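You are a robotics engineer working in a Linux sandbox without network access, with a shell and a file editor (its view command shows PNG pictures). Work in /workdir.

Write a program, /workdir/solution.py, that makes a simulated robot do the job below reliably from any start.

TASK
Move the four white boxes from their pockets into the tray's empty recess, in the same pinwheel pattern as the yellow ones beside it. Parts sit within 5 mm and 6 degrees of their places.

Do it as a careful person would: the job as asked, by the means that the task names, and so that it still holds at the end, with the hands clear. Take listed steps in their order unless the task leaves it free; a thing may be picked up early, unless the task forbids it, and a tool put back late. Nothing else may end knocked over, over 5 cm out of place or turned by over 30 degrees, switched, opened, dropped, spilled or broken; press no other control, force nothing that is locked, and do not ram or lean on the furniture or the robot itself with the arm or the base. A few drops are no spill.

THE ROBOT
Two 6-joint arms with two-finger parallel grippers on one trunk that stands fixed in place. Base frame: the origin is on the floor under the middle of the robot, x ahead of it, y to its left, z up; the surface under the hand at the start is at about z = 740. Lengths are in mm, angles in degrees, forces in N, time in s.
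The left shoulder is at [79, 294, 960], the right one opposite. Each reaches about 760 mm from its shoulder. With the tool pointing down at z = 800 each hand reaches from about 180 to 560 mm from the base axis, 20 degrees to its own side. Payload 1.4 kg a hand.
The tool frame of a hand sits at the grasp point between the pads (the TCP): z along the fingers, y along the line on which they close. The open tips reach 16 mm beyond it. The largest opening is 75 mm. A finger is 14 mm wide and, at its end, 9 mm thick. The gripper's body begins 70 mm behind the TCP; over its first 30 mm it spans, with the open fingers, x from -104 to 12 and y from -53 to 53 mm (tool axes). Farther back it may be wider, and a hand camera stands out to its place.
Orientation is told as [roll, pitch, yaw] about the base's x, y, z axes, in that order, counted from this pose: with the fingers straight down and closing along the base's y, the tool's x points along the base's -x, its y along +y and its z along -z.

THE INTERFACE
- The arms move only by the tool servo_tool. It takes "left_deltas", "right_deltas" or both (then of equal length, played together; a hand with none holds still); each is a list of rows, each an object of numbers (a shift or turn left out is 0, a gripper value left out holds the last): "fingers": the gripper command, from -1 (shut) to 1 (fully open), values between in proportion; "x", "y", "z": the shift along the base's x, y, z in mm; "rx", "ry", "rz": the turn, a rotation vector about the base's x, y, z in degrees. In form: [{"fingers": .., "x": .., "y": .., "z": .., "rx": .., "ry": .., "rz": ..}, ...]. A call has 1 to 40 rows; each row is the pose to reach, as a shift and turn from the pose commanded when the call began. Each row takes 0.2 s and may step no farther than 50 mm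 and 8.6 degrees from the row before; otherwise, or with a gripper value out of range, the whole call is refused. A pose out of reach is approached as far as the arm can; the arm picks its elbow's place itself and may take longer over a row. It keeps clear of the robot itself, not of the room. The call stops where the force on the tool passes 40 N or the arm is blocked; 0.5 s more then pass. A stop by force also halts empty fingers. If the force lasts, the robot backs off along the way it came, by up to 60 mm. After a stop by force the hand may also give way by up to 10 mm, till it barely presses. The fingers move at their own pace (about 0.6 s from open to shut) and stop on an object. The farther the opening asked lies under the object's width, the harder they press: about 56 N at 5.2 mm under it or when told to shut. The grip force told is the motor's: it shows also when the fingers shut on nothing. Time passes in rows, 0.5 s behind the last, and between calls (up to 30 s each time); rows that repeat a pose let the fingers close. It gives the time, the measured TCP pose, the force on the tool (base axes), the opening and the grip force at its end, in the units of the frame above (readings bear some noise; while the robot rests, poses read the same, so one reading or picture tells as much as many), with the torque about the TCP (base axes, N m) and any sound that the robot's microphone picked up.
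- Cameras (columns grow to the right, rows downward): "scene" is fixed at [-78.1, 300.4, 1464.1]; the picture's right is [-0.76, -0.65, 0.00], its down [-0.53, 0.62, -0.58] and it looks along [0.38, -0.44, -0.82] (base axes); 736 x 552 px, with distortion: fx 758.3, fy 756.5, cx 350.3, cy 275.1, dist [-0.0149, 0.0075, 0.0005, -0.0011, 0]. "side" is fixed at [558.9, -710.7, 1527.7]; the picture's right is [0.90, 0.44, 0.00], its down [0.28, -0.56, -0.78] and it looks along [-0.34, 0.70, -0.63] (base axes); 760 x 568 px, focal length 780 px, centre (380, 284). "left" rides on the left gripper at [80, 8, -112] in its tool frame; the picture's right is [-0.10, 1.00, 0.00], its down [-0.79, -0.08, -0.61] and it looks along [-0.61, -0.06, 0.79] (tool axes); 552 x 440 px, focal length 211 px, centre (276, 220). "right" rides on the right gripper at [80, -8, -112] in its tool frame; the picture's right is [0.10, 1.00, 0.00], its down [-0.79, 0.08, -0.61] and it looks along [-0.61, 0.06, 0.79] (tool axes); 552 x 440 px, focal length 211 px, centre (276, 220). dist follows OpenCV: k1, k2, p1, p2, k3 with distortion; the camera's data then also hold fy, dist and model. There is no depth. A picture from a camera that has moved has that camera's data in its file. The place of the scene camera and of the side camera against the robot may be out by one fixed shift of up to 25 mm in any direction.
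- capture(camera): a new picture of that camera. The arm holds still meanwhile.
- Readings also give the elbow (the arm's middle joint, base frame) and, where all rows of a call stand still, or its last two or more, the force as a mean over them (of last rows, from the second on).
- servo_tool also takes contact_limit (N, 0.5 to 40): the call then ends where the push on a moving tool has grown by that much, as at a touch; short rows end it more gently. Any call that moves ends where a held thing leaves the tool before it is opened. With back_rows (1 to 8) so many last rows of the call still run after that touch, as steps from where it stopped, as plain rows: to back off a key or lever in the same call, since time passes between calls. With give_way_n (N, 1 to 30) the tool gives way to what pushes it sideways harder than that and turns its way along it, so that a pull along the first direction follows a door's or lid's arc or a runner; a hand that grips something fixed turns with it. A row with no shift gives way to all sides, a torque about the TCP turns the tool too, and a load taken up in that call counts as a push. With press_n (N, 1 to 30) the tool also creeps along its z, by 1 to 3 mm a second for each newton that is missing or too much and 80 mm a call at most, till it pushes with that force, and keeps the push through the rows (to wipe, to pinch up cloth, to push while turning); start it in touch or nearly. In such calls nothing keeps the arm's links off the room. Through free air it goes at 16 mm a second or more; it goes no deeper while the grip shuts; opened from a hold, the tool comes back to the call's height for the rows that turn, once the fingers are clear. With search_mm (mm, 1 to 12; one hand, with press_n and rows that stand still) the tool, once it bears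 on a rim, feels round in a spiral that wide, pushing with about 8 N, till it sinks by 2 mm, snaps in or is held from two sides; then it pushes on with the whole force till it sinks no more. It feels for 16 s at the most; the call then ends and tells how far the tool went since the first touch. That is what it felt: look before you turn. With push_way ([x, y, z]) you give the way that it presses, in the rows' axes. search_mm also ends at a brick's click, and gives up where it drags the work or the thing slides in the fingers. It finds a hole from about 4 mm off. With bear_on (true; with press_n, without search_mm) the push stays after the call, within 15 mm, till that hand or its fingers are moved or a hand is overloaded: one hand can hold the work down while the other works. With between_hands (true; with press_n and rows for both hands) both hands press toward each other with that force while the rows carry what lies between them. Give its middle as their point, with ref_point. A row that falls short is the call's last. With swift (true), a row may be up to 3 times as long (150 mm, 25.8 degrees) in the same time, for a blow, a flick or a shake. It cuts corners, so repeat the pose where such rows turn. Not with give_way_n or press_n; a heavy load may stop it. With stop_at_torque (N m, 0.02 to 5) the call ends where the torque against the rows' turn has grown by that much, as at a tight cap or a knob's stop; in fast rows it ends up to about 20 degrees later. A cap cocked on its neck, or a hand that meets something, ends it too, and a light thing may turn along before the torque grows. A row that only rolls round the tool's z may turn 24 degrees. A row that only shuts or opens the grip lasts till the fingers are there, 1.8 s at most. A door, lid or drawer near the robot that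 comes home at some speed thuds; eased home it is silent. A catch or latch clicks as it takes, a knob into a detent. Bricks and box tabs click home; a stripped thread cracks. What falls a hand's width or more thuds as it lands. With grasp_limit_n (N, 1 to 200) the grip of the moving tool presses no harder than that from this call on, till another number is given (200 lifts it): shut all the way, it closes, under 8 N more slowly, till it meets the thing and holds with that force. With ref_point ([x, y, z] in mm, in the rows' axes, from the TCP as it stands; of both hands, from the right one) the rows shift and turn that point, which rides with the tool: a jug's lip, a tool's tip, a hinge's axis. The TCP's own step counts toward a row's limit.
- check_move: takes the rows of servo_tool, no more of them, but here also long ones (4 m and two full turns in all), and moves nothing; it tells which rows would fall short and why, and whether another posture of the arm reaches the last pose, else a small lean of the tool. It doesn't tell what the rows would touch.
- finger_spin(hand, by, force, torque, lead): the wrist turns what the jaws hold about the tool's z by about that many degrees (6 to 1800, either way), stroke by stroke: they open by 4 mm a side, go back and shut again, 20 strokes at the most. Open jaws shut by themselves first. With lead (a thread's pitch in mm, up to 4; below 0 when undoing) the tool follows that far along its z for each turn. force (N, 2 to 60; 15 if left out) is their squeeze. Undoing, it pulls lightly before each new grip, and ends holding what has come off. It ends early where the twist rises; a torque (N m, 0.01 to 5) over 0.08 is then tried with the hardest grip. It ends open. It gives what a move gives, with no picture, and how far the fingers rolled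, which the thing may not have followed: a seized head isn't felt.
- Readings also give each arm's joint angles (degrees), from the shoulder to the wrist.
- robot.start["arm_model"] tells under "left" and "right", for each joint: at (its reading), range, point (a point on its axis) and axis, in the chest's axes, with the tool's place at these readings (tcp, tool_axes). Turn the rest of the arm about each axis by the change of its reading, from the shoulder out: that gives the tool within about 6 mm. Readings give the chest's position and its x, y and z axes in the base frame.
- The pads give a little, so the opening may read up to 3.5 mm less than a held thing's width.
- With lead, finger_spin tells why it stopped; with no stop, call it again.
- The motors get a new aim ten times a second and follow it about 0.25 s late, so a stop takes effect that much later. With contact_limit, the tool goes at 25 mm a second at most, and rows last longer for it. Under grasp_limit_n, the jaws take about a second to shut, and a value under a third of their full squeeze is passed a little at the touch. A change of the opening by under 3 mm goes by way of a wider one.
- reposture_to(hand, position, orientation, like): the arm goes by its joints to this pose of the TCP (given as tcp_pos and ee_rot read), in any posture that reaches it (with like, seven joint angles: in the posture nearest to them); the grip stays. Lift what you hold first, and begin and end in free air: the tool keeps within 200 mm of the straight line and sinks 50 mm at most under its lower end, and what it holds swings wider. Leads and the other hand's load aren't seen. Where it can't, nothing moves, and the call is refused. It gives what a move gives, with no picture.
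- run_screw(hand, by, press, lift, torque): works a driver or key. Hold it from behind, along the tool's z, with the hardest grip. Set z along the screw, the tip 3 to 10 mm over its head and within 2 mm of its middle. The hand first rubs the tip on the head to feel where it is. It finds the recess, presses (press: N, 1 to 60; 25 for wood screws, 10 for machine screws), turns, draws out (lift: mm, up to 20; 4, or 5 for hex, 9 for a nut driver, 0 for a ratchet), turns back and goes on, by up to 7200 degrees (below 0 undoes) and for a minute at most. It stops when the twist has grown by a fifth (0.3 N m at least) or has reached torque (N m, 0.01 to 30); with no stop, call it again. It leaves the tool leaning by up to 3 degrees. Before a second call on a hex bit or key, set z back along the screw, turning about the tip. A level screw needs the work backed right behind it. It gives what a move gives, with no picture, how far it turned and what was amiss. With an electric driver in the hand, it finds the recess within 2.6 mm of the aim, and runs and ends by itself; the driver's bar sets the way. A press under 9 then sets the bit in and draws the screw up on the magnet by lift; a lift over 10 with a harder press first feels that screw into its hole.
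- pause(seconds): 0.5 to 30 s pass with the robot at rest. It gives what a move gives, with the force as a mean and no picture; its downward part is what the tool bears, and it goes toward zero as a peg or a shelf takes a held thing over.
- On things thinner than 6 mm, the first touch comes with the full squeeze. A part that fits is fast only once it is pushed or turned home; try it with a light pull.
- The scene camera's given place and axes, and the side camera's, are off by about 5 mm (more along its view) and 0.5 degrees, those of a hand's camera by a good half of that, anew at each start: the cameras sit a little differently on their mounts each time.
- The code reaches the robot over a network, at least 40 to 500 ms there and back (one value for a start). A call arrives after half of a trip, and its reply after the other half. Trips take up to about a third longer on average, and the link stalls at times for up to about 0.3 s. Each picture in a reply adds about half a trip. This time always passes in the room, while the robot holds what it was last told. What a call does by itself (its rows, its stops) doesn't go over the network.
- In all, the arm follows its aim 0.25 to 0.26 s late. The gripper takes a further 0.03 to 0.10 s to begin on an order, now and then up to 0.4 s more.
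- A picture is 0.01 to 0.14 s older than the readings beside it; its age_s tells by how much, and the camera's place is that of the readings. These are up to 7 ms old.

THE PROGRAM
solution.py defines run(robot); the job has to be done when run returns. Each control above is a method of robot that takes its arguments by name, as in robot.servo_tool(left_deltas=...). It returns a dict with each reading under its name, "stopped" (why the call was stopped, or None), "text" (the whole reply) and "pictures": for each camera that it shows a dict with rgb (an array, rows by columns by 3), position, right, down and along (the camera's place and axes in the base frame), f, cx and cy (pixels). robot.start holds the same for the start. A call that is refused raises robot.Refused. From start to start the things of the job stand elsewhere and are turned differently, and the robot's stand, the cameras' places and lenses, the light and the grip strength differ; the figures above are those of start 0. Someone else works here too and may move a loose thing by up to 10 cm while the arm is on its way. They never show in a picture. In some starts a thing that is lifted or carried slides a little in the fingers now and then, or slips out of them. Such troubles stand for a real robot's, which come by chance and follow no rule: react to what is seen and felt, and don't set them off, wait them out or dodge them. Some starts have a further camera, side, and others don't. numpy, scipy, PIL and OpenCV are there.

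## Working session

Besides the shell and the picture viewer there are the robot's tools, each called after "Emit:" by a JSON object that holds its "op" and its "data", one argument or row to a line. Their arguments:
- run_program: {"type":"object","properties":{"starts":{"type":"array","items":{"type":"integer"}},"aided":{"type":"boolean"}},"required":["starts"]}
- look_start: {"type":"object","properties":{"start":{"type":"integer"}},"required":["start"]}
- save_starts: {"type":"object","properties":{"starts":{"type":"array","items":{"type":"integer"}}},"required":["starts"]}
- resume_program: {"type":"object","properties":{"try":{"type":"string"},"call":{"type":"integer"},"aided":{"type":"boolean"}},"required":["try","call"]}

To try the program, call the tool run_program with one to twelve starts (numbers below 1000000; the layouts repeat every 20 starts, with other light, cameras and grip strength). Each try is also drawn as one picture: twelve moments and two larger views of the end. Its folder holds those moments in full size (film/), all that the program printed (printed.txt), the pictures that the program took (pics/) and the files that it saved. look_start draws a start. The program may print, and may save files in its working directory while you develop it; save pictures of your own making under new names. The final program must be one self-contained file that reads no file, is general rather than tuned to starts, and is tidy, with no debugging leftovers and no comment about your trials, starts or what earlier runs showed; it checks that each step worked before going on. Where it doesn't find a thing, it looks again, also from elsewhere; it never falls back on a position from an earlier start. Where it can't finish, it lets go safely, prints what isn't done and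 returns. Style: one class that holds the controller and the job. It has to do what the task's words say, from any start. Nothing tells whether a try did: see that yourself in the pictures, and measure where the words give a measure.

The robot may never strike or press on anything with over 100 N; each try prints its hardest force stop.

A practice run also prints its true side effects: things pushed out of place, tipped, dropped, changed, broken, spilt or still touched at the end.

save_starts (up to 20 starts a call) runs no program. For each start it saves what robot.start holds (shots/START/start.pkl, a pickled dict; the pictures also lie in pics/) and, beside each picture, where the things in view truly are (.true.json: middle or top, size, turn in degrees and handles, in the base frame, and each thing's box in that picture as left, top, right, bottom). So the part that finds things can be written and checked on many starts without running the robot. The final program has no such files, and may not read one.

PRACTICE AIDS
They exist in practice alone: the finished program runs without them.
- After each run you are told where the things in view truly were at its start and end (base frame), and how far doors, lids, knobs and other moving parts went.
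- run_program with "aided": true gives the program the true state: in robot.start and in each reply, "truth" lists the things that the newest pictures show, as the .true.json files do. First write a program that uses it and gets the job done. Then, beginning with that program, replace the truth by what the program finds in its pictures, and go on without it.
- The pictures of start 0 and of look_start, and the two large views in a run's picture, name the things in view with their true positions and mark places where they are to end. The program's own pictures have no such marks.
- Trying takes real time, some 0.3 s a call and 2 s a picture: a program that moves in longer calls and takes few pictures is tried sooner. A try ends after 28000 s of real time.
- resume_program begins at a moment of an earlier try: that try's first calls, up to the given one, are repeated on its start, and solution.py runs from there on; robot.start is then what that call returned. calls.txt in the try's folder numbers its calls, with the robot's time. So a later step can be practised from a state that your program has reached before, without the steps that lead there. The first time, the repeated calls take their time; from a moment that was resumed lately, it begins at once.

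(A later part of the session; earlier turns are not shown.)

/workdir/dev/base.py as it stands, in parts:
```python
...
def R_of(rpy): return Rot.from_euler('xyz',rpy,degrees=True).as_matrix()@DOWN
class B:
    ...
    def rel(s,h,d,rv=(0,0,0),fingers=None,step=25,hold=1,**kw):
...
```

View /workdir/pics/a.png

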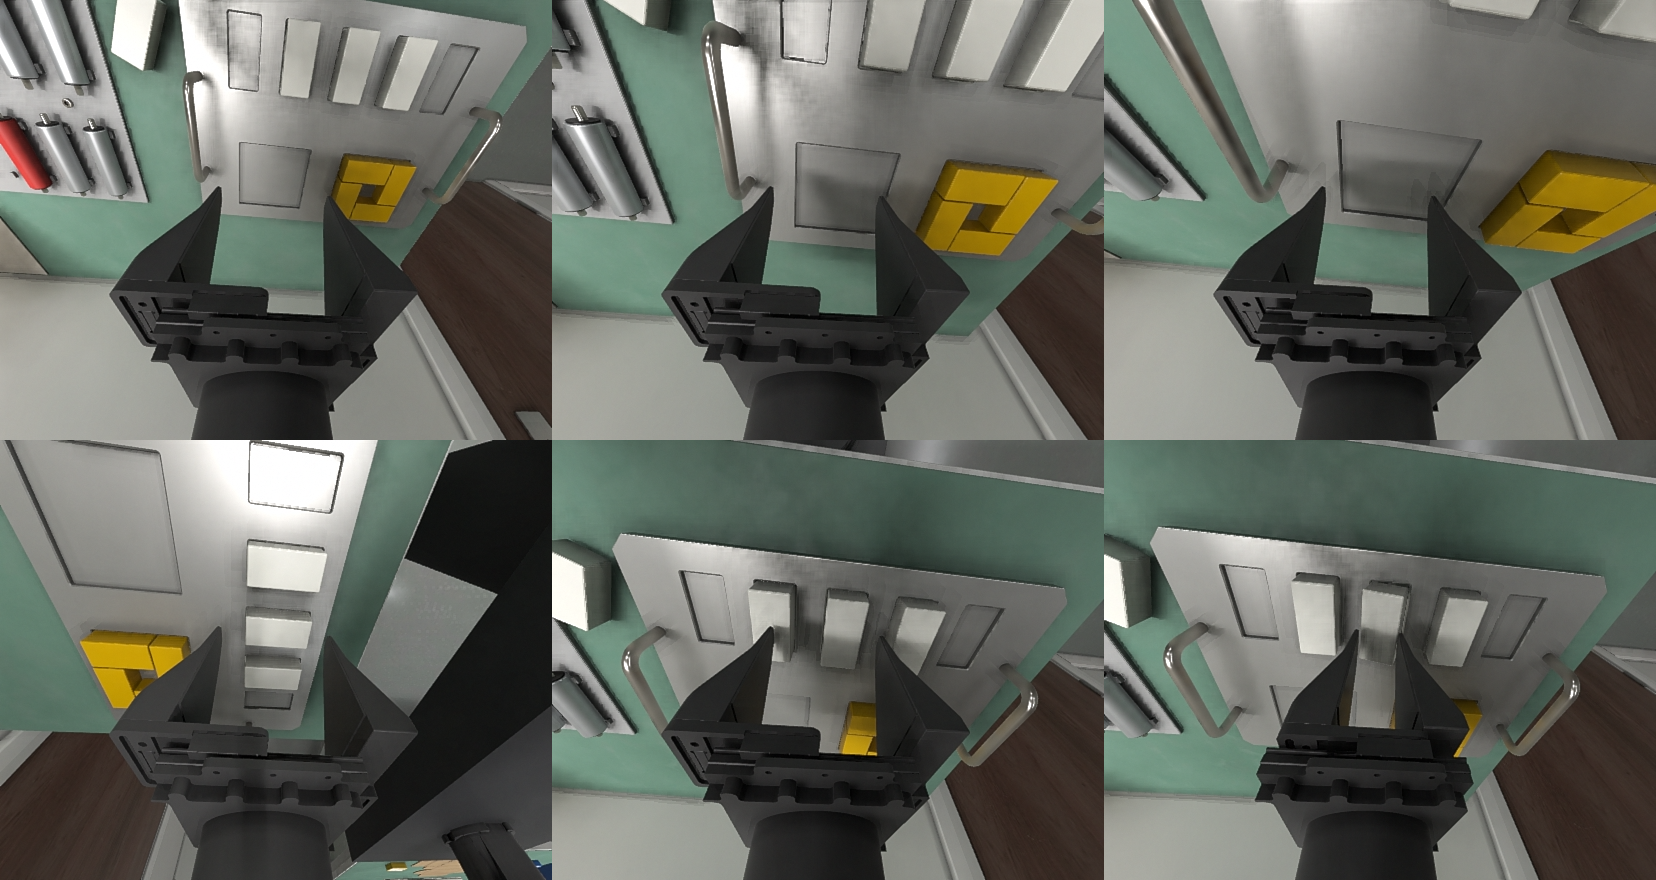

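View /workdir/pics/b.png

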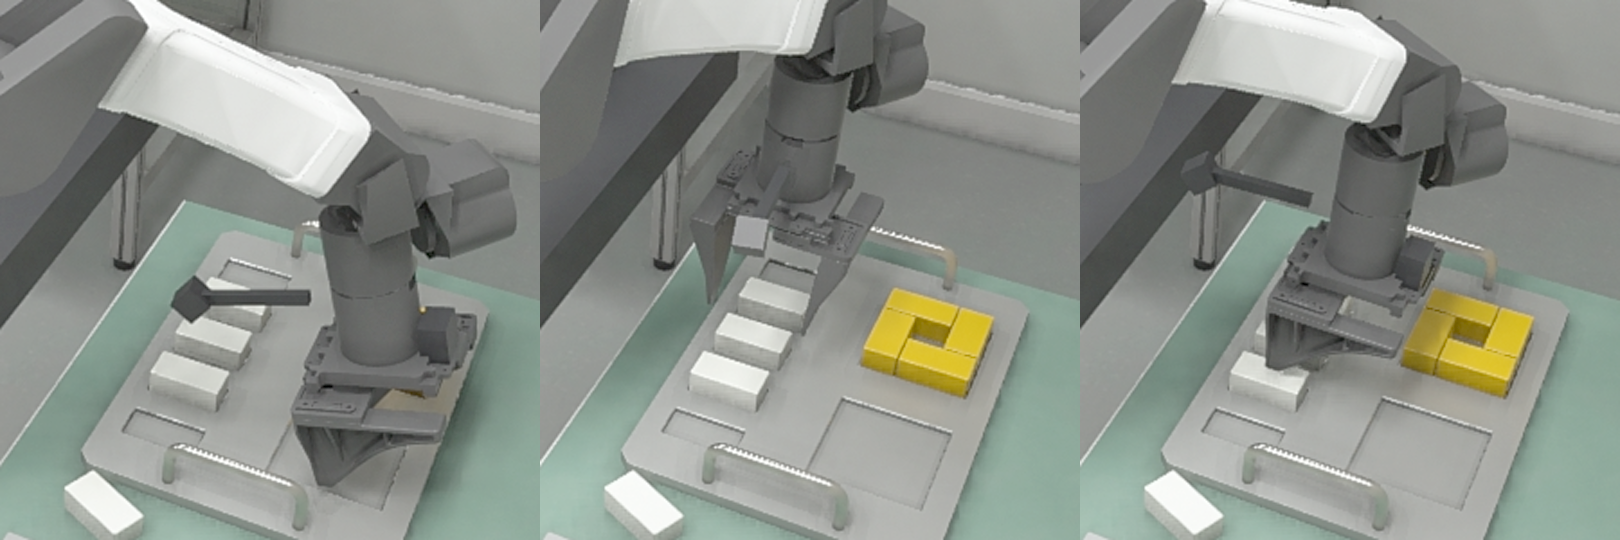

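```bash
cd /workdir; python3 -c "
import cv2,numpy as np,glob
a=cv2.imread('runs/002_start0/pics/018_right.png')[125:265,220:520]
b=cv2.imread('runs/002_start0/pics/094_right.png')[110:250,120:420]
cv2.imwrite('pics/a.png',cv2.resize(np.vstack([a,b]),None,fx=4.5,fy=4.5,interpolation=cv2.INTER_CUBIC))
"
```

```text
(no output)
```

View /workdir/pics/a.png

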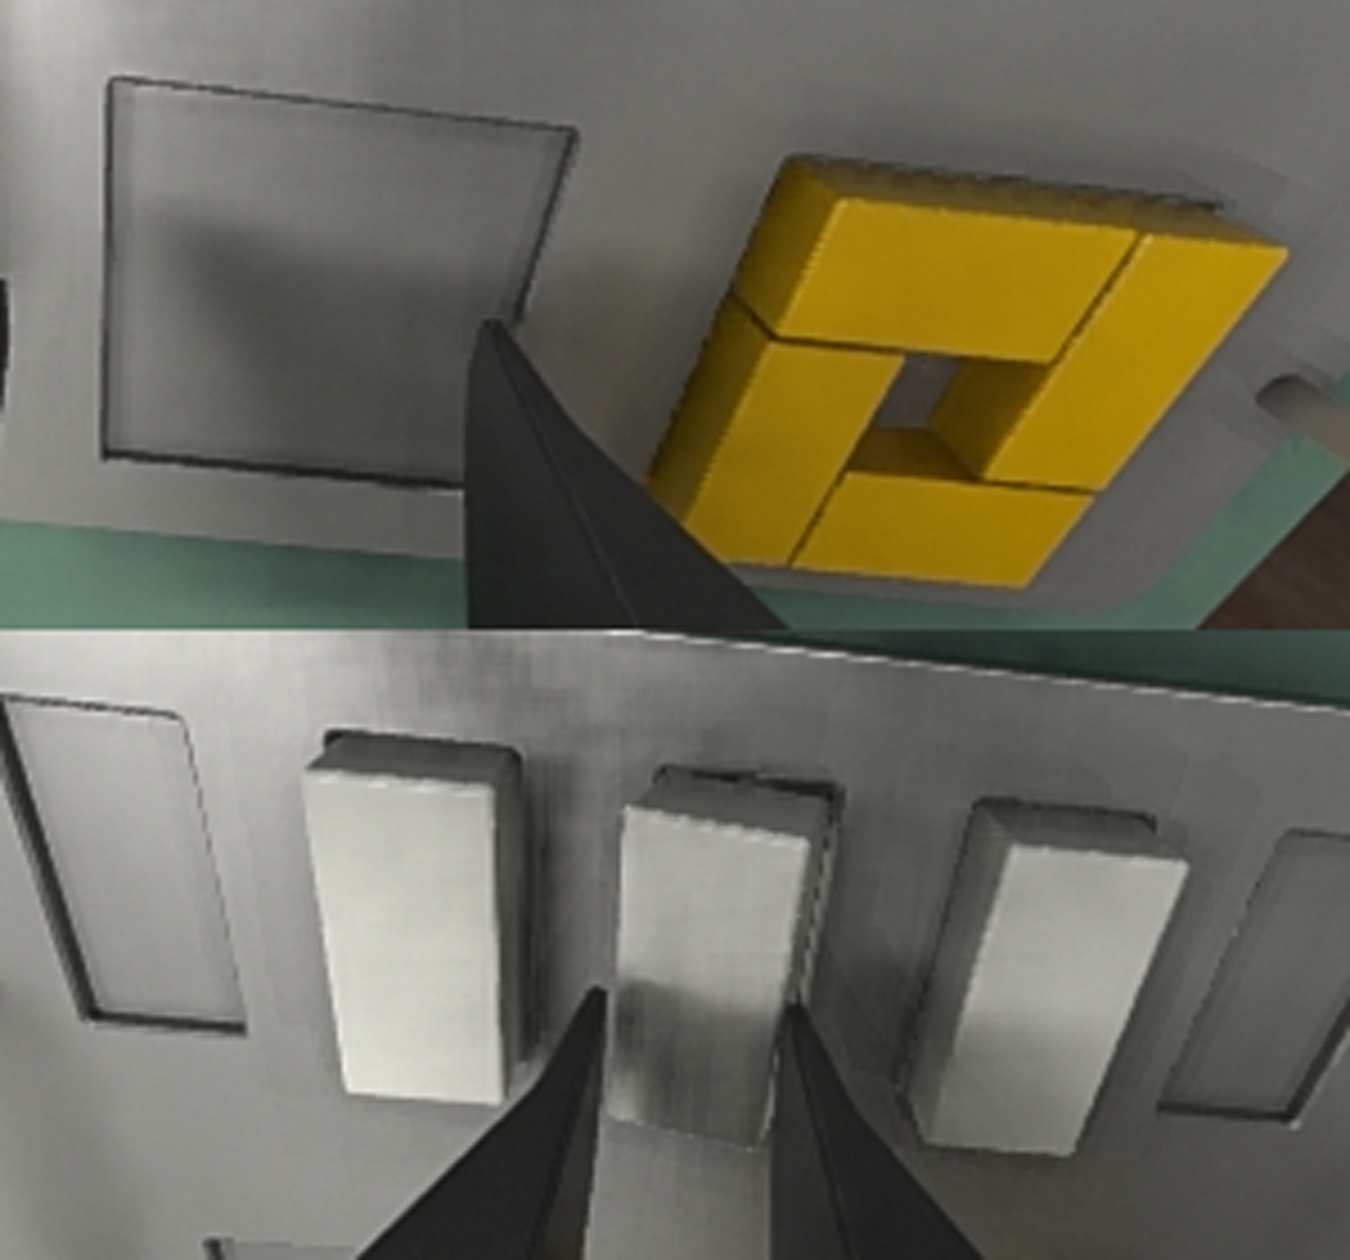

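```bash
cd /workdir; cat > dev/chk.py <<'E'
import pickle,numpy as np,sys
sys.path.insert(0,'dev')
from base import *
np.set_printoptions(precision=3,suppress=True,linewidth=200)
for s in range(20):
    d=pickle.load(open(f'shots/{s}/start.pkl','rb'))
    o=[]
    for h in ('left','right'):
        p=d['pictures'][h]; R=R_of(d[h+'_ee_rot'])
        o.append(f"{p['rgb'].shape[:2]} f{p['f']} {p['cx']},{p['cy']} {'dist' in p} {(R.T@(p['position']-d[h+'_tcp_pos'])).round(1)} {(R.T@p['along']).round(3)}")
    print(s,' | '.join(o))
# euler convention check
log=pickle.load(open('runs/002_start0/log.pkl','rb'))
last=None
for tag,r in log:
    if 'right_ee_rot' in r: last=r
    if tag.startswith('cap right'):
        p=r['pictures']['right']; R=R_of(last['right_ee_rot'])
        print(last['right_ee_rot'],(R.T@(p['position']-last['right_tcp_pos'])).round(1),R.T@p['along'],R.T@p['right'],list(r.keys()))
E
python3 dev/chk.py
```

```text
0 (440, 552) f211.2 276.0,220.0 False [  79.9    8.8 -111.9] [-0.61 -0.06  0.79] | (440, 552) f211.2 276.0,220.0 False [  80.4   -7.2 -112.1] [-0.61   0.059  0.79 ]
1 (440, 552) f211.2 276.0,220.0 False [  80.9    8.1 -111.7] [-0.608 -0.06   0.792] | (440, 552) f211.2 276.0,220.0 False [  80.3   -8.5 -111.8] [-0.608  0.06   0.792]
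2 (440, 552) f211.2 276.0,220.0 False [  80.9    7.8 -111.8] [-0.609 -0.061  0.791] | (440, 552) f211.2 276.0,220.0 False [  80.3   -8.7 -112.2] [-0.61  0.06  0.79]
3 (440, 552) f211.2 276.0,220.0 False [  80.3    6.6 -111.8] [-0.61  -0.059  0.791] | (440, 552) f211.2 276.0,220.0 False [  79.4   -8.3 -112.2] [-0.609  0.059  0.791]
4 (440, 552) f211.2 276.0,220.0 False [  80.2    9.  -111.4] [-0.608 -0.059  0.792] | (440, 552) f211.2 276.0,220.0 False [  80.8   -7.3 -112. ] [-0.607  0.059  0.793]
5 (440, 552) f211.2 276.0,220.0 False [  79.1    7.2 -111.5] [-0.61  -0.058  0.79 ] | (440, 552) f211.2 276.0,220.0 False [  79.6   -7.5 -112.1] [-0.61   0.061  0.79 ]
6 (440, 552) f211.2 276.0,220.0 False [  78.7    8.5 -111.7] [-0.609 -0.059  0.791] | (440, 552) f211.2 276.0,220.0 False [  80.    -7.1 -112.3] [-0.609  0.06   0.791]
7 (440, 552) f211.2 276.0,220.0 False [  80.3    6.8 -111.7] [-0.609 -0.059  0.791] | (440, 552) f211.2 276.0,220.0 False [  79.6   -8.4 -112.2] [-0.609  0.061  0.791]
8 (440, 552) f211.2 276.0,220.0 False [  80.4    8.7 -111.4] [-0.608 -0.06   0.792] | (440, 552) f211.2 276.0,220.0 False [  80.7   -7.9 -112.3] [-0.608  0.059  0.792]
9 (440, 552) f211.2 276.0,220.0 False [  80.1    7.3 -111.5] [-0.609 -0.061  0.791] | (440, 552) f211.2 276.0,220.0 False [  79.6   -8.1 -112.3] [-0.61   0.059  0.79 ]
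10 (440, 552) f211.2 276.0,220.0 False [  79.4    8.5 -111.8] [-0.61  -0.061  0.79 ] | (440, 552) f211.2 276.0,220.0 False [  80.2   -7.1 -112.1] [-0.61   0.058  0.79 ]
11 (440, 552) f211.2 276.0,220.0 False [  80.4    8.7 -111.7] [-0.611 -0.058  0.79 ] | (440, 552) f211.2 276.0,220.0 False [  80.7   -7.9 -112.4] [-0.61   0.061  0.79 ]
12 (440, 552) f211.2 276.0,220.0 False [  79.7    7.  -111.7] [-0.609 -0.061  0.791] | (440, 552) f211.2 276.0,220.0 False [  79.2   -7.9 -112.1] [-0.609  0.059  0.791]
13 (440, 552) f211.2 276.0,220.0 False [  79.8    7.  -111.7] [-0.609 -0.061  0.79 ] | (440, 552) f211.2 276.0,220.0 False [  79.    -7.9 -112. ] [-0.609  0.059  0.791]
14 (440, 552) f211.2 276.0,220.0 False [  80.4    7.2 -111.3] [-0.609 -0.06   0.791] | (440, 552) f211.2 276.0,220.0 False [  79.9   -8.4 -112.1] [-0.609  0.059  0.791]
15 (440, 552) f211.2 276.0,220.0 False [  80.5    7.4 -111.6] [-0.61  -0.062  0.79 ] | (440, 552) f211.2 276.0,220.0 False [  80.1   -8.6 -112.2] [-0.61   0.059  0.79 ]
16 (440, 552) f211.2 276.0,220.0 False [  80.8    7.8 -111.9] [-0.609 -0.06   0.791] | (440, 552) f211.2 276.0,220.0 False [  80.6   -8.6 -112.2] [-0.61   0.059  0.79 ]
17 (440, 552) f211.2 276.0,220.0 False [  80.4    6.7 -111.9] [-0.608 -0.058  0.792] | (440, 552) f211.2 276.0,220.0 False [  79.3   -8.6 -112.3] [-0.607  0.063  0.792]
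18 (440, 552) f211.2 276.0,220.0 False [  80.1    8.7 -111.7] [-0.609 -0.059  0.791] | (440, 552) f211.2 276.0,220.0 False [  80.8   -7.5 -111.9] [-0.61   0.061  0.79 ]
19 (440, 552) f211.2 276.0,220.0 False [  79.3    7.9 -111.9] [-0.609 -0.059  0.791] | (440, 552) f211.2 276.0,220.0 False [  79.7   -7.  -112.5] [-0.61   0.061  0.79 ]
[0.6, -0.8, 0.1] [  81.    -7.5 -112.1] [-0.611  0.059  0.789] [0.098 0.995 0.001] ['stopped', 'text', 'taken', 'truth', 'pictures']
[1.0, -1.4, -0.1] [  80.4   -7.3 -112. ] [-0.61  0.06  0.79] [0.098 0.995 0.   ] ['stopped', 'text', 'taken', 'truth', 'pictures']
[1.1, -1.0, -0.1] [  80.1   -7.5 -112.5] [-0.611  0.057  0.79 ] [0.096 0.995 0.002] ['stopped', 'text', 'taken', 'truth', 'pictures']
[0.3, -0.2, -0.2] [  82.1   -8.8 -109. ] [-0.597  0.048  0.801] [0.098 0.995 0.014] ['stopped', 'text', 'taken', 'truth', 'pictures']
[-0.7, -19.3, 0.4] [  80.3   -7.4 -112.5] [-0.61  0.06  0.79] [0.098 0.995 0.001] ['stopped', 'text', 'taken', 'truth', 'pictures']
[-1.9, -5.0, 46.4] [  80.    -7.  -111.8] [-0.61   0.057  0.79 ] [0.098 0.995 0.003] ['stopped', 'text', 'taken', 'truth', 'pictures']
[0.0, 0.1, 89.9] [  79.9   -7.2 -112.4] [-0.607  0.059  0.793] [0.098 0.995 0.002] ['stopped', 'text', 'taken', 'truth', 'pictures']
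[0.1, -0.2, -0.1] [  80.6   -7.6 -112.2] [-0.612  0.06   0.789] [0.099 0.995 0.001] ['stopped', 'text', 'taken', 'truth', 'pictures']
[-0.5, 0.2, -0.1] [  80.2   -7.3 -112.1] [-0.61   0.058  0.79 ] [0.097 0.995 0.001] ['stopped', 'text', 'taken', 'truth', 'pictures']
[-0.5, 0.3, -0.3] [  80.8   -7.5 -111.6] [-0.61   0.058  0.79 ] [0.097 0.995 0.002] ['stopped', 'text', 'taken', 'truth', 'pictures']
[0.2, -0.1, -0.4] [  80.3   -7.4 -112. ] [-0.61   0.059  0.79 ] [0.098 0.995 0.001] ['stopped', 'text', 'taken', 'truth', 'pictures']
[0.8, -0.1, -0.5] [  80.2   -7.4 -112.4] [-0.611  0.059  0.79 ] [0.098 0.995 0.001] ['stopped', 'text', 'taken', 'truth', 'pictures']
[1.0, 0.3, -0.6] [  80.5   -7.3 -112. ] [-0.611  0.059  0.789] [0.098 0.995 0.001] ['stopped', 'text', 'taken', 'truth', 'pictures']
```

```bash
cd /workdir; cat > dev/cal1.py <<'E'
import pickle,numpy as np,sys,cv2
sys.path.insert(0,'dev')
from base import *
from scipy.optimize import least_squares
np.set_printoptions(precision=2,suppress=True,linewidth=200)
log=pickle.load(open('runs/002_start0/log.pkl','rb'))
pics=[r['pictures']['right'] for t,r in log if t.startswith('cap right')]
def camT(p,org):
    T=np.eye(4); T[:3,:3]=np.c_[p['right'],p['down'],p['along']]; T[:3,3]=p['position']-org; return T
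def proj(T,p,P,f=None):
    Q=(P-T[:3,3])@T[:3,:3]; return Q[:,:2]/Q[:,2:]*(f or p['f'])+[p['cx']-.5,p['cy']-.5]
org=np.array([377,110,740.])
p=pics[0]
cv2.imwrite('pics/a.png',cv2.resize(p['rgb'][0:260,130:552,::-1],None,fx=3.5,fy=3.5,interpolation=cv2.INTER_CUBIC))
T=camT(p,org)
print(proj(T,p,np.array([[-120,-160,10],[-120,160,10],[120,160,10],[120,-160,10],[12.5,22,29],[12.5,107,29],[97.5,107,29],[97.5,22,29]])))
E
python3 dev/cal1.py
```

```text
[[176.51   1.19]
 [501.83  46.9 ]
 [394.66 226.48]
 [204.98 212.39]
 [336.36 165.26]
 [399.48 171.15]
 [374.18 221.11]
 [320.9  217.08]]
```

View /workdir/pics/a.png

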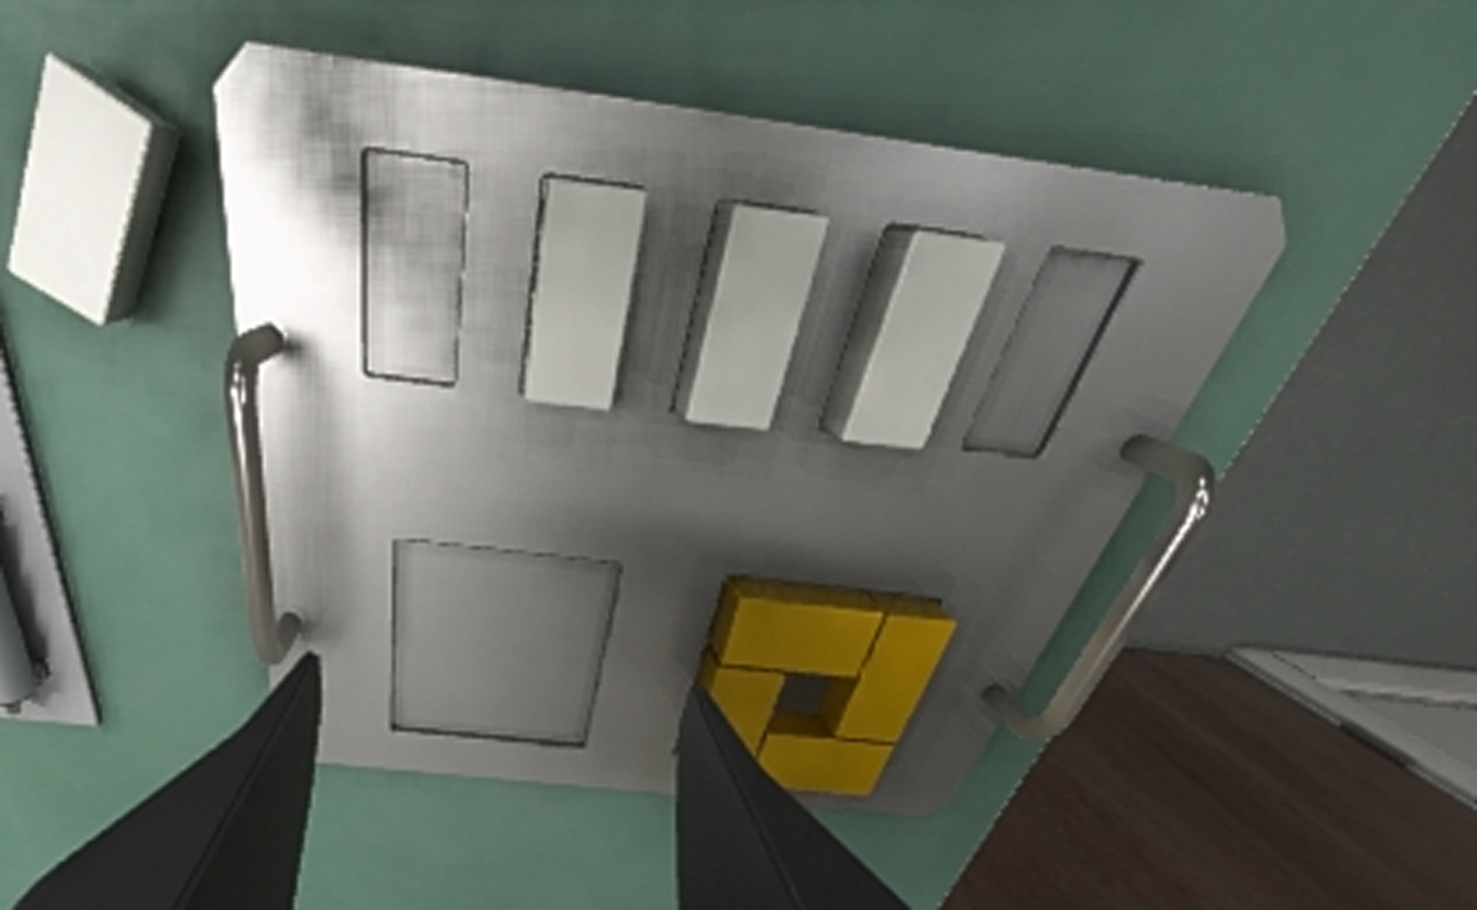

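```bash
cd /workdir; cat > dev/cal2.py <<'E'
import pickle,numpy as np,sys,cv2,json,glob
sys.path.insert(0,'dev')
from base import *
from scipy.optimize import least_squares
from scipy.ndimage import map_coordinates
np.set_printoptions(precision=2,suppress=True,linewidth=200)
def camT(p,org):
    T=np.eye(4); T[:3,:3]=np.c_[p['right'],p['down'],p['along']]; T[:3,3]=p['position']-org
    u,_,v=np.linalg.svd(T[:3,:3]); T[:3,:3]=u@v; return T
def proj(T,f,P):
    Q=(P-T[:3,3])@T[:3,:3]; return Q[:,:2]/Q[:,2:]*f+[275.5,219.5]
def upd(T,d):
    U=T.copy(); U[:3,:3]=Rot.from_rotvec(d[:3]).as_matrix()@T[:3,:3]; U[:3,3]+=d[3:6]; return U
G=dict(zt=10.,hx=120.,hy=160.,rx=55.,ry=-64.3,rh=44.,px=-72.,phx=30.,phy=16.,yx=55.,yy=64.3,yh=42.6,f=211.2,yz=29.)
def rect(cx,cy,hx,hy,z,n,m=0.12):
    out=[]
    for (o,d,a,b) in [((1,0),(0,1),hx,hy),((-1,0),(0,1),hx,hy),((0,1),(1,0),hy,hx),((0,-1),(1,0),hy,hx)]:
        t=np.linspace(-1+m,1-m,n)[:,None]
        P=np.c_[np.array([cx,cy])+np.array(o)*a+t*b*np.array(d),np.full(n,z)]
        out.append((P,np.r_[d,0.],np.r_[o,0.]))
    return out
def model(g,T,empty):
    c=T[:3,3]; S=[]
    for P,d,o in rect(0,0,g['hx'],g['hy'],g['zt'],30):
        vis=(c-P[0])@o>0
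        S.append((P,d,o,1,0 if vis else 1))
    for cx,cy,hx,hy,n in [(g['rx'],g['ry'],g['rh'],g['rh'],16)]+[(g['px'],k*52,g['phx'],g['phy'],7) for k in empty]:
        for P,d,o in rect(cx,cy,hx,hy,g['zt'],n):
            if (c-P[0])@o<0: P=P.copy(); P[:,2]=(g['zt']+7)/2
            S.append((P,d,o,2,1))
    for P,d,o in rect(g['yx'],g['yy'],g['yh'],g['yh'],g['yz'],16):
        S.append((P,d,o,3 if (c-P[0])@o>0 else 0,1))
    P=np.vstack([s[0] for s in S]); rep=lambda i:np.concatenate([np.repeat(np.array(s[i])[None],len(s[0]),0) for s in S])
    return P,rep(1),rep(2),rep(3),rep(4)
def chans(rgb):
    I=cv2.GaussianBlur(rgb.astype(np.float32),(0,0),0.6); s=I.sum(2)+20
    return np.stack([(I[...,0]+I[...,1]-2*I[...,2])/s/2, -(I[...,1]-I[...,0])/s*3, np.log(s)],-1),I
def search(C,I,T,f,M,w):
    P,D,O,K,V=M
    u=proj(T,f,P); t=proj(T,f,P+D)-u; t/=np.linalg.norm(t,axis=1)[:,None]; n=np.c_[-t[:,1],t[:,0]]
    n*=np.sign(((proj(T,f,P+O)-u)*n).sum(1))[:,None]
    s=np.arange(-w-1.5,w+1.51,.25)
    X=u[:,None,None]+n[:,None,None]*s[None,:,None,None]+t[:,None,None]*np.array([-1.5,0,1.5])[None,None,:,None]
    X=X.reshape(len(P),-1,2).astype(np.float32)
    pr=cv2.remap(C,X[...,0],X[...,1],cv2.INTER_LINEAR).reshape(len(P),len(s),3,3).mean(2)
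    pi=cv2.remap(I,X[...,0],X[...,1],cv2.INTER_LINEAR).reshape(len(P),len(s),3,3).mean(2)
    st=pr[:,3:-9]-pr[:,9:-3]
    R=np.where((K==0)[:,None],st[...,0],np.where((K==1)[:,None],st[...,1],np.where((K==2)[:,None],np.minimum(pr[:,:-12,2],pr[:,12:,2])-pr[:,6:-6,2],st[...,2])))
    if w<3:
        di=pi[:,3:-9]-pi[:,9:-3]
        R=np.where((K<2)[:,None],np.linalg.norm(di,axis=2)/200*(R>0.02),R)
    k=R.argmax(1); m=R.max(1); kk=np.clip(k,1,R.shape[1]-2); i=np.arange(len(P))
    a,b,c=R[i,kk-1],R[i,kk],R[i,kk+1]
    off=s[6:-6][kk]+.25*np.clip(.5*(a-c)/(a-2*b+c-1e-9),-1,1)
    ok=(m>0.05)&(k==kk)&(u>4).all(1)&(u<[548,436]).all(1)&(V>0)&(((P-T[:3,3])@T[:3,2])>30)
    ok&=pi.sum(2).min(1)>np.where(K==2,60,130) if w<5 else True
    return u+n*off[:,None],n,ok
def fit(p,T,g,empty,ws=(22,14,8,5,3,2,1.5)):
    C,I=chans(p['rgb'])
    for w in ws:
        M=model(g,T,empty); q,n,ok=search(C,I,T,g['f'],M,w)
        if w>9: ok&=M[3]<2
        T0=T
        r=least_squares(lambda d:np.r_[((proj(upd(T0,d),g['f'],M[0])-q)*n).sum(1)[ok],d[:3]/.1,d[3:]/15],np.zeros(6),loss='cauchy',f_scale=max(.3,w/5),x_scale=[.01]*3+[1]*3)
        T=upd(T0,r.x)
    return T,q,n,ok,r.fun[:-6]
if __name__=='__main__':
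    log=pickle.load(open('runs/002_start0/log.pkl','rb'))
    pics=[r['pictures']['right'] for t,r in log if t.startswith('cap right')][:9]
    org=np.array([377,110,740.]); empty=[-2,2]
    Ts=[camT(p,org) for p in pics]; T0s=list(Ts)
    g=dict(G); keys=['zt','rx','ry','rh','px','phx','phy','yx','yy','yh','f']
    for it in range(4):
        obs=[]
        for i,p in enumerate(pics):
            Ts[i],q,n,ok,res=fit(p,Ts[i],g,empty,*([] if it==0 else [(3,2,1.5)])); obs.append((q,n,ok))
            if it==3: print(i,ok.sum(),np.median(abs(res)).round(2),Rot.from_matrix(Ts[i][:3,:3]@T0s[i][:3,:3].T).as_rotvec(degrees=True),Ts[i][:3,3]-T0s[i][:3,3])
        def F(x):
            gg=dict(g); gg.update({k:g[k]+x[j] for j,k in enumerate(keys)}); R=[]
            for i,(q,n,ok) in enumerate(obs):
                T=upd(Ts[i],x[len(keys)+6*i:][:6]); R.append(((proj(T,gg['f'],model(gg,Ts[i],empty)[0])-q)*n).sum(1)[ok])
            return np.concatenate(R)
        r=least_squares(F,np.zeros(len(keys)+6*len(pics)),loss='cauchy',f_scale=.3,x_scale='jac',max_nfev=15)
        g.update({k:g[k]+r.x[j] for j,k in enumerate(keys)}); Ts=[upd(T,r.x[len(keys)+6*i:][:6]) for i,T in enumerate(Ts)]
        print({k:round(float(v),2) for k,v in g.items()},np.median(abs(r.fun)))
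    pickle.dump((g,Ts),open('dev/cal2.pkl','wb'))
E
time python3 dev/cal2.py
```

```text
{'zt': 11.57, 'hx': 120.0, 'hy': 160.0, 'rx': 54.94, 'ry': -64.32, 'rh': 43.47, 'px': -72.19, 'phx': 29.1, 'phy': 14.89, 'yx': 55.38, 'yy': 64.5, 'yh': 42.59, 'f': 211.2, 'yz': 29.0} 0.10522966241944637
{'zt': 12.24, 'hx': 120.0, 'hy': 160.0, 'rx': 55.03, 'ry': -64.23, 'rh': 43.51, 'px': -72.24, 'phx': 28.81, 'phy': 14.93, 'yx': 55.78, 'yy': 64.99, 'yh': 42.71, 'f': 210.91, 'yz': 29.0} 0.12366102256901434
{'zt': 12.25, 'hx': 120.0, 'hy': 160.0, 'rx': 55.05, 'ry': -64.23, 'rh': 43.5, 'px': -72.26, 'phx': 28.79, 'phy': 14.94, 'yx': 55.76, 'yy': 64.99, 'yh': 42.69, 'f': 210.91, 'yz': 29.0} 0.1250838998629063
0 226 0.1 [-0.77  2.07  0.6 ] [ 5.12 -5.09  4.39]
1 234 0.1 [-0.55  2.    0.74] [ 4.66 -5.62  3.94]
2 188 0.11 [-0.38  2.01  0.63] [ 3.9  -7.38  3.48]
3 108 0.3 [ 0.24 -1.62  0.53] [ -4.21  -4.07 -10.32]
4 122 0.15 [-1.22  2.49  0.93] [  4.21 -10.02   2.55]
5 184 0.14 [-0.82  2.24  0.66] [ 4.18 -9.72  2.78]
6 181 0.12 [-1.65  2.03  0.45] [ 9.68 -8.17 -0.09]
7 146 0.14 [-1.32  2.06  0.8 ] [ 5.6  -6.27  2.19]
8 100 0.11 [-1.16  2.01  0.69] [ 6.23 -7.16  2.44]
{'zt': 12.25, 'hx': 120.0, 'hy': 160.0, 'rx': 55.06, 'ry': -64.22, 'rh': 43.51, 'px': -72.26, 'phx': 28.79, 'phy': 14.93, 'yx': 55.76, 'yy': 64.99, 'yh': 42.69, 'f': 210.91, 'yz': 29.0} 0.12325823019641029
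real	1m1.285s
user	1m5.334s
sys	0m0.334s
```

```bash
cd /workdir; python3 -c "
import cv2,numpy as np,glob
g=lambda i,k=.5:(255*(i/255.)**k).astype(np.uint8)
a=g(cv2.imread('runs/002_start0/pics/009_right.png')[170:350,100:430])
b=g(cv2.imread('runs/002_start0/pics/096_right.png')[170:350,100:430])
L=cv2.resize(np.vstack([a,b]),None,fx=2.7,fy=2.7,interpolation=cv2.INTER_CUBIC)
c=g(cv2.imread('shots/4/pics/000_scene.png')[150:330,290:520])
d=g(cv2.imread('shots/12/pics/000_side.png')[190:370,120:350])
R=cv2.resize(np.vstack([c,d]),None,fx=2.7,fy=2.7,interpolation=cv2.INTER_CUBIC)
cv2.imwrite('pics/a.png',np.hstack([L,R]))
"
```

```text
(no output)
```

View /workdir/pics/a.png

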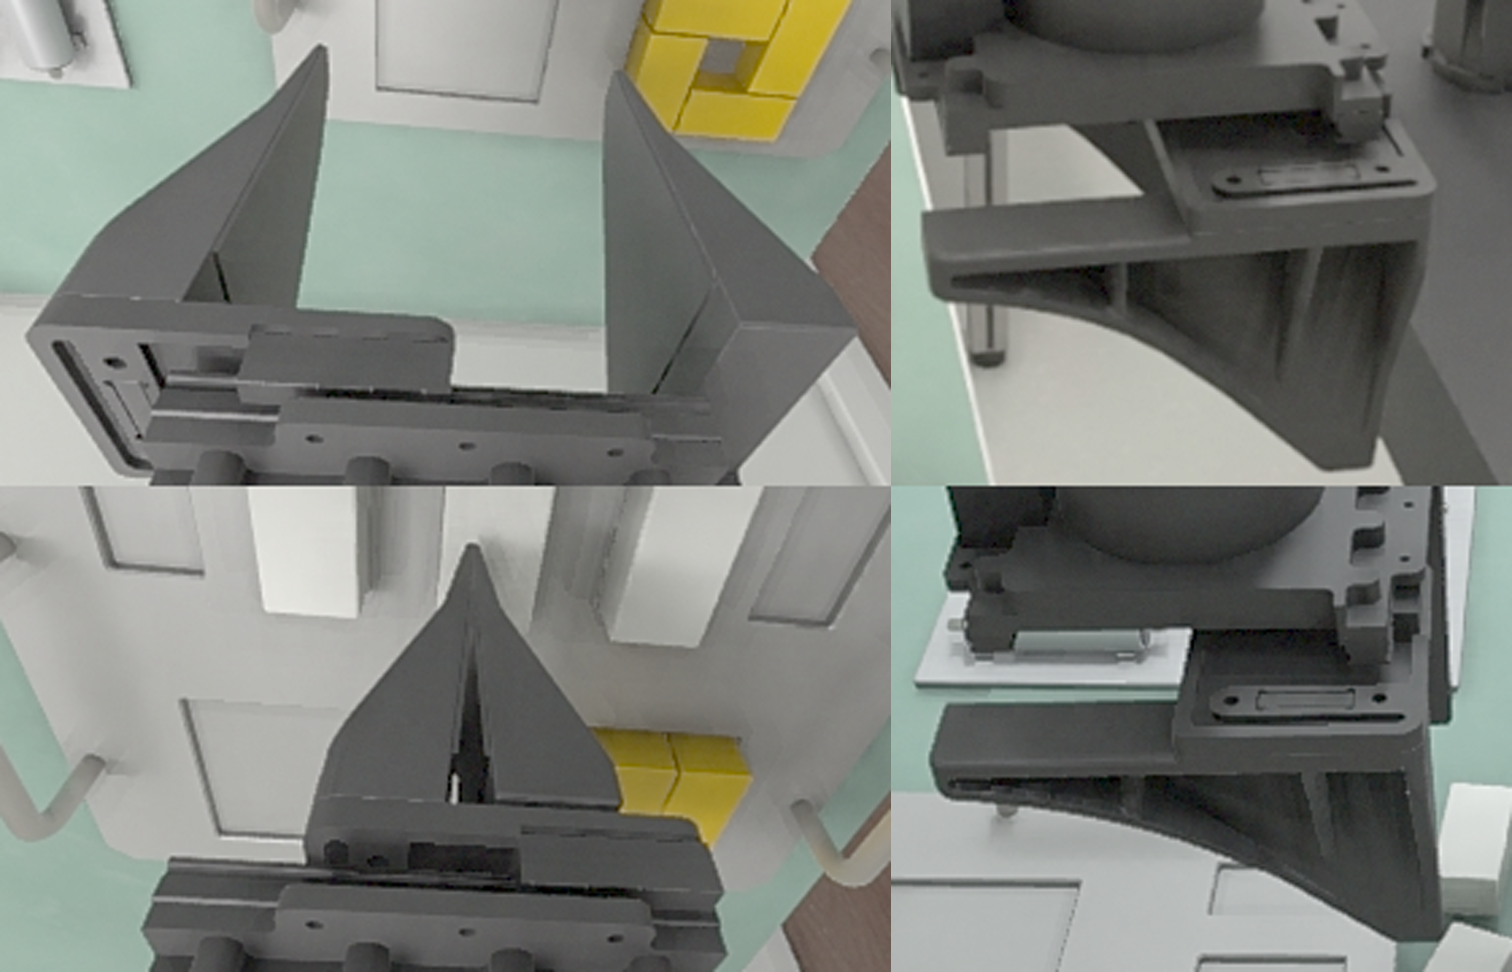

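```bash
cd /workdir; cat > dev/cal3.py <<'E'
import pickle,numpy as np,sys,cv2
sys.path.insert(0,'dev')
from base import *
np.set_printoptions(precision=1,suppress=True,linewidth=200)
log=pickle.load(open('runs/002_start0/log.pkl','rb'))
P=[];w=75.1
for t,r in log:
    w=r.get('right_opening',w)
    if t.startswith('cap right'): P.append((w,r['pictures']['right']))
s=log[0][1]; p=s['pictures']['right']; Rm=R_of(s['right_ee_rot']).T@np.c_[p['right'],p['down'],p['along']]
def runs(img,row):
    g=img[row].astype(float).max(1); d=g<62; out=[]
    for c in range(105,430):
        if d[c]!=d[c+1]:
            lo,hi=g[c-2],g[c+3]; m=(lo+hi)/2
            for k in range(c-2,c+3):
                if (g[k]-m)*(g[k+1]-m)<=0 and abs(lo-hi)>25: out.append(k+(m-g[k])/(g[k+1]-g[k]+1e-9)); break
    return out
def ray(u,v): return Rm@np.array([(u-275.5)/211.2,(v-219.5)/211.2,1])
# for each picture, edge points as (a=x/z, b=y/z) of rays in tool axes
E={}
for i in (0,1,2,9,10,11,12):
    w,p=P[i]; e=[[],[],[],[]]
    for row in range(180,290):
        r=runs(p['rgb'],row)
        if len(r)==4:
            for k in range(4): d=ray(r[k],row); e[k].append((d[0]/d[2],d[1]/d[2]))
        elif len(r)==2 and w<1:
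            for k,j in ((0,0),(3,1)): d=ray(r[j],row); e[k].append((d[0]/d[2],d[1]/d[2]))
    E[i]=(w,[np.array(x) for x in e]); print(i,w,[len(x) for x in e])
print('a, then per edge: depth z, x, y(at w=0) rel. camera')
for a in np.r_[np.arange(-.56,-.7,-.015),np.arange(-.7,-1.5,-.06)]:
    o=[]
    for k in range(4):
        W=[];Bv=[]
        for i,(w,e) in E.items():
            x=e[k]
            if len(x) and abs(x[:,0]-a).min()<.006 and x[:,0].max()>a:
                x=x[np.argsort(x[:,0])]; W.append(w/2*(-1 if k<2 else 1)); Bv.append(np.interp(a,x[:,0],x[:,1]))
        if len(set(W))>2:
            m,c=np.polyfit(W,Bv,1); z=1/m; o.append(f"z{z:6.1f} x{a*z:7.1f} y{c*z:6.1f} e{np.std(np.polyval([m,c],W)-Bv)*z:4.1f}")
        else: o.append(' '*30)
    print(f'{a:.3f}',' | '.join(o))
E
python3 dev/cal3.py
```

```text
0 75.1 [1, 1, 1, 1]
1 75.1 [20, 20, 20, 20]
2 75.1 [62, 62, 62, 62]
9 56.1 [44, 44, 44, 44]
10 37.9 [35, 35, 35, 35]
11 28.3 [35, 35, 35, 35]
12 0.1 [41, 10, 10, 41]
a, then per edge: depth z, x, y(at w=0) rel. camera
-0.560                                |                                |                                |                               
-0.575                                |                                |                                |                               
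-0.590                                |                                |                                |                               
-0.605                                |                                |                                |                               
-0.620                                |                                |                                |                               
-0.635                                |                                |                                |                               
-0.650                                |                                |                                |                               
-0.665                                |                                |                                |                               
-0.680                                |                                |                                |                               
-0.695                                |                                |                                |                               
-0.700                                |                                |                                |                               
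-0.760                                |                                |                                |                               
-0.820                                |                                |                                |                               
-0.880 z  82.6 x  -72.7 y  -7.3 e 0.3 | z 114.2 x -100.5 y   6.4 e 0.1 | z 114.3 x -100.6 y   6.7 e 0.1 | z  82.1 x  -72.2 y  20.0 e 0.3
-0.940 z  74.4 x  -69.9 y  -8.9 e 0.1 | z 110.7 x -104.0 y   6.1 e 0.1 | z 110.8 x -104.2 y   7.0 e 0.1 | z  77.0 x  -72.4 y  22.2 e 0.3
-1.000 z  72.7 x  -72.7 y -11.6 e 0.3 | z 107.1 x -107.1 y   5.9 e 0.1 |                                |                               
-1.060                                |                                | z  58.3 x  -61.8 y -10.5 e 1.7 | z  70.5 x  -74.7 y  27.8 e 0.0
-1.120 z  67.2 x  -75.3 y -16.2 e 0.0 | z 103.8 x -116.3 y   4.7 e 0.1 |                                |                               
-1.180 z  64.3 x  -75.9 y -17.4 e 0.1 |                                |                                | z  63.5 x  -74.9 y  31.0 e 0.0
-1.240 z 161.3 x -200.1 y-101.2 e 6.6 |                                | z  48.8 x  -60.5 y -11.6 e 4.7 | z  25.1 x  -31.1 y   0.3 e 3.3
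-1.300 z 114.2 x -148.5 y -73.0 e 3.7 |                                | z  92.1 x -119.7 y   8.0 e 0.1 |                               
-1.360                                | z  88.9 x -120.9 y   5.0 e 0.1 |                                |                               
-1.420                                |                                |                                |                               
-1.480                                |                                |                                |                               
```

```bash
cd /workdir; python3 - <<'E'
import re
s=open('dev/cal3.py').read()
a=s.index('def runs'); b=s.index('def ray')
s=s[:a]+'''def runs(img,row,w):
    g=img[row].astype(float).max(1); out=[]
    t=(row-187)
    for side,uc in ((-1,276-w*.735-2),(1,276+w*.735+1)):
        uc=int(uc+side*t*.45-t*.1); c0=uc-6+np.argmin(np.convolve(g[uc-7:uc+8],[1,1,1],'valid'))
        if g[c0]>60: out+=[None,None]; continue
        for sg in (-1,1):
            c=c0; res=None
            while abs(c-c0)<70:
                if g[c+sg]>68:
                    lo=min(g[c-sg],g[c]) ; hi=max(g[c+2*sg],g[c+3*sg]); m=(lo+hi)/2
                    for k in (c-sg,c,c+sg,c+2*sg):
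                        if g[k]<=m<g[k+sg]: res=k+sg*(m-g[k])/(g[k+sg]-g[k]); break
                    if hi-lo<35: res=None
                    break
                c+=sg
            out.append(res)
    return out
'''+s[b:]
a=s.index("        r=runs("); b=s.index("    E[i]=")
s=s[:a]+'''        r=runs(p['rgb'],row,w)
        for k in ((0,3) if w<1 else range(4)):
            if r[k] is not None: d=ray(r[k],row); e[k].append((d[0]/d[2],d[1]/d[2]))
'''+s[b:]
s=s.replace("np.arange(-.56,-.7,-.015),np.arange(-.7,-1.5,-.06)","np.arange(-.55,-.7,-.015),np.arange(-.7,-1.2,-.04)")
s=s.replace("print(i,w,[len(x) for x in e])","print(i,w,[(len(x),x[:,0].max().round(3)) for x in e if len(x)])")
open('dev/cal3.py','w').write(s)
E
python3 dev/cal3.py | sed 's/np.float64//g'
```

```text
Traceback (most recent call last):
  File "/workdir/dev/cal3.py", line 38, in <module>
    E[i]=(w,[np.array(x) for x in e]); print(i,w,[(len(x),x[:,0].max().round(3)) for x in e if len(x)])
                                                          ~^^^^^
TypeError: list indices must be integers or slices, not tuple
```

```bash
cd /workdir; sed -i 's/for x in e if len(x)\])/for x in E[i][1] if len(x)])/' dev/cal3.py; python3 dev/cal3.py | sed 's/np.float64//g'
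```

```text
0 75.1 [(104, (-0.577)), (98, (-0.576)), (94, (-0.574)), (80, (-0.479))]
1 75.1 [(102, (-0.584)), (97, (-0.581)), (91, (-0.581)), (69, (-0.584))]
2 75.1 [(102, (-0.584)), (98, (-0.581)), (68, (-0.581)), (67, (-0.579))]
9 56.1 [(103, (-0.531)), (96, (-0.58)), (79, (-0.492)), (51, (-0.52))]
10 37.9 [(107, (-0.532)), (97, (-0.579)), (62, (-0.513)), (31, (-0.737))]
11 28.3 [(94, (-0.578)), (97, (-0.576)), (86, (-0.51)), (42, (-0.604))]
12 0.1 [(99, (-0.579)), (73, (-0.577))]
a, then per edge: depth z, x, y(at w=0) rel. camera
-0.550                                |                                | z 204.7 x -112.6 y  23.4 e 0.5 |                               
-0.565                                |                                | z 207.7 x -117.4 y  24.2 e 0.5 |                               
-0.580 z 125.9 x  -73.0 y   4.0 e 1.0 | z 128.8 x  -74.7 y   6.5 e 0.2 | z 129.9 x  -75.4 y   6.0 e 0.9 |                               
-0.595 z 123.7 x  -73.6 y   3.6 e 0.5 | z 130.5 x  -77.7 y   6.4 e 0.1 | z 128.5 x  -76.5 y   5.2 e 0.6 |                               
-0.610 z 120.8 x  -73.7 y   3.1 e 0.3 | z 131.0 x  -79.9 y   6.3 e 0.1 | z 124.7 x  -76.1 y   4.3 e 0.6 |                               
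-0.625 z 117.2 x  -73.3 y   2.7 e 0.3 | z 130.4 x  -81.5 y   6.4 e 0.0 | z 124.7 x  -78.0 y   4.2 e 0.6 |                               
-0.640 z 115.2 x  -73.7 y   1.9 e 0.6 | z 129.6 x  -82.9 y   6.6 e 0.0 |                                |                               
-0.655 z 112.1 x  -73.4 y   1.7 e 0.4 | z 128.8 x  -84.3 y   6.7 e 0.0 |                                |                               
-0.670 z 109.3 x  -73.2 y   1.4 e 0.2 | z 128.5 x  -86.1 y   6.6 e 0.0 |                                |                               
-0.685 z 107.3 x  -73.5 y   0.8 e 0.3 | z 128.4 x  -88.0 y   6.4 e 0.0 |                                |                               
-0.700 z 105.0 x  -73.5 y   0.4 e 0.2 | z 127.8 x  -89.5 y   6.4 e 0.1 |                                |                               
-0.740 z  98.6 x  -73.0 y  -0.8 e 0.3 | z 122.2 x  -90.4 y   6.8 e 0.1 | z 121.6 x  -90.0 y   5.1 e 1.2 | z 106.7 x  -78.9 y  19.0 e 3.3
-0.780 z  93.5 x  -73.0 y  -3.0 e 0.2 | z 120.6 x  -94.1 y   6.5 e 0.1 |                                | z 105.1 x  -82.0 y  23.7 e 5.2
-0.820 z  89.1 x  -73.1 y  -4.9 e 0.3 | z 118.0 x  -96.7 y   6.5 e 0.1 |                                | z  88.4 x  -72.5 y  17.5 e 0.2
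-0.860 z  85.1 x  -73.2 y  -6.7 e 0.2 | z 115.5 x  -99.3 y   6.4 e 0.1 |                                | z  84.4 x  -72.6 y  19.3 e 0.2
-0.900 z  81.4 x  -73.2 y  -8.3 e 0.3 | z 111.6 x -100.4 y   6.5 e 0.0 | z 112.2 x -101.0 y   6.5 e 0.0 | z  80.8 x  -72.7 y  20.9 e 0.3
-0.940 z  77.8 x  -73.1 y  -9.7 e 0.3 | z 111.0 x -104.4 y   6.1 e 0.1 | z 110.1 x -103.5 y   6.8 e 0.0 | z  77.1 x  -72.5 y  22.2 e 0.3
-0.980 z  74.6 x  -73.1 y -11.1 e 0.2 | z 108.8 x -106.6 y   5.8 e 0.1 | z 108.5 x -106.3 y   7.2 e 0.1 | z  75.9 x  -74.3 y  25.0 e 0.1
-1.020 z  71.6 x  -73.0 y -12.3 e 0.3 | z 105.2 x -107.3 y   6.0 e 0.0 | z 105.3 x -107.4 y   7.1 e 0.1 |                               
-1.060 z  69.0 x  -73.1 y -13.4 e 0.3 | z 104.3 x -110.5 y   5.5 e 0.0 | z 103.1 x -109.3 y   7.2 e 0.1 |                               
-1.100 z  66.6 x  -73.3 y -14.5 e 0.3 | z 101.4 x -111.5 y   5.7 e 0.0 | z  97.5 x -107.3 y   5.8 e 0.5 |                               
-1.140 z  64.4 x  -73.4 y -15.3 e 0.3 | z  99.6 x -113.5 y   5.4 e 0.0 | z  91.2 x -103.9 y   2.7 e 3.2 |                               
-1.180 z  62.7 x  -74.0 y -16.1 e 0.3 | z  97.8 x -115.4 y   5.4 e 0.1 | z  88.8 x -104.8 y   3.7 e 0.9 |                               
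```

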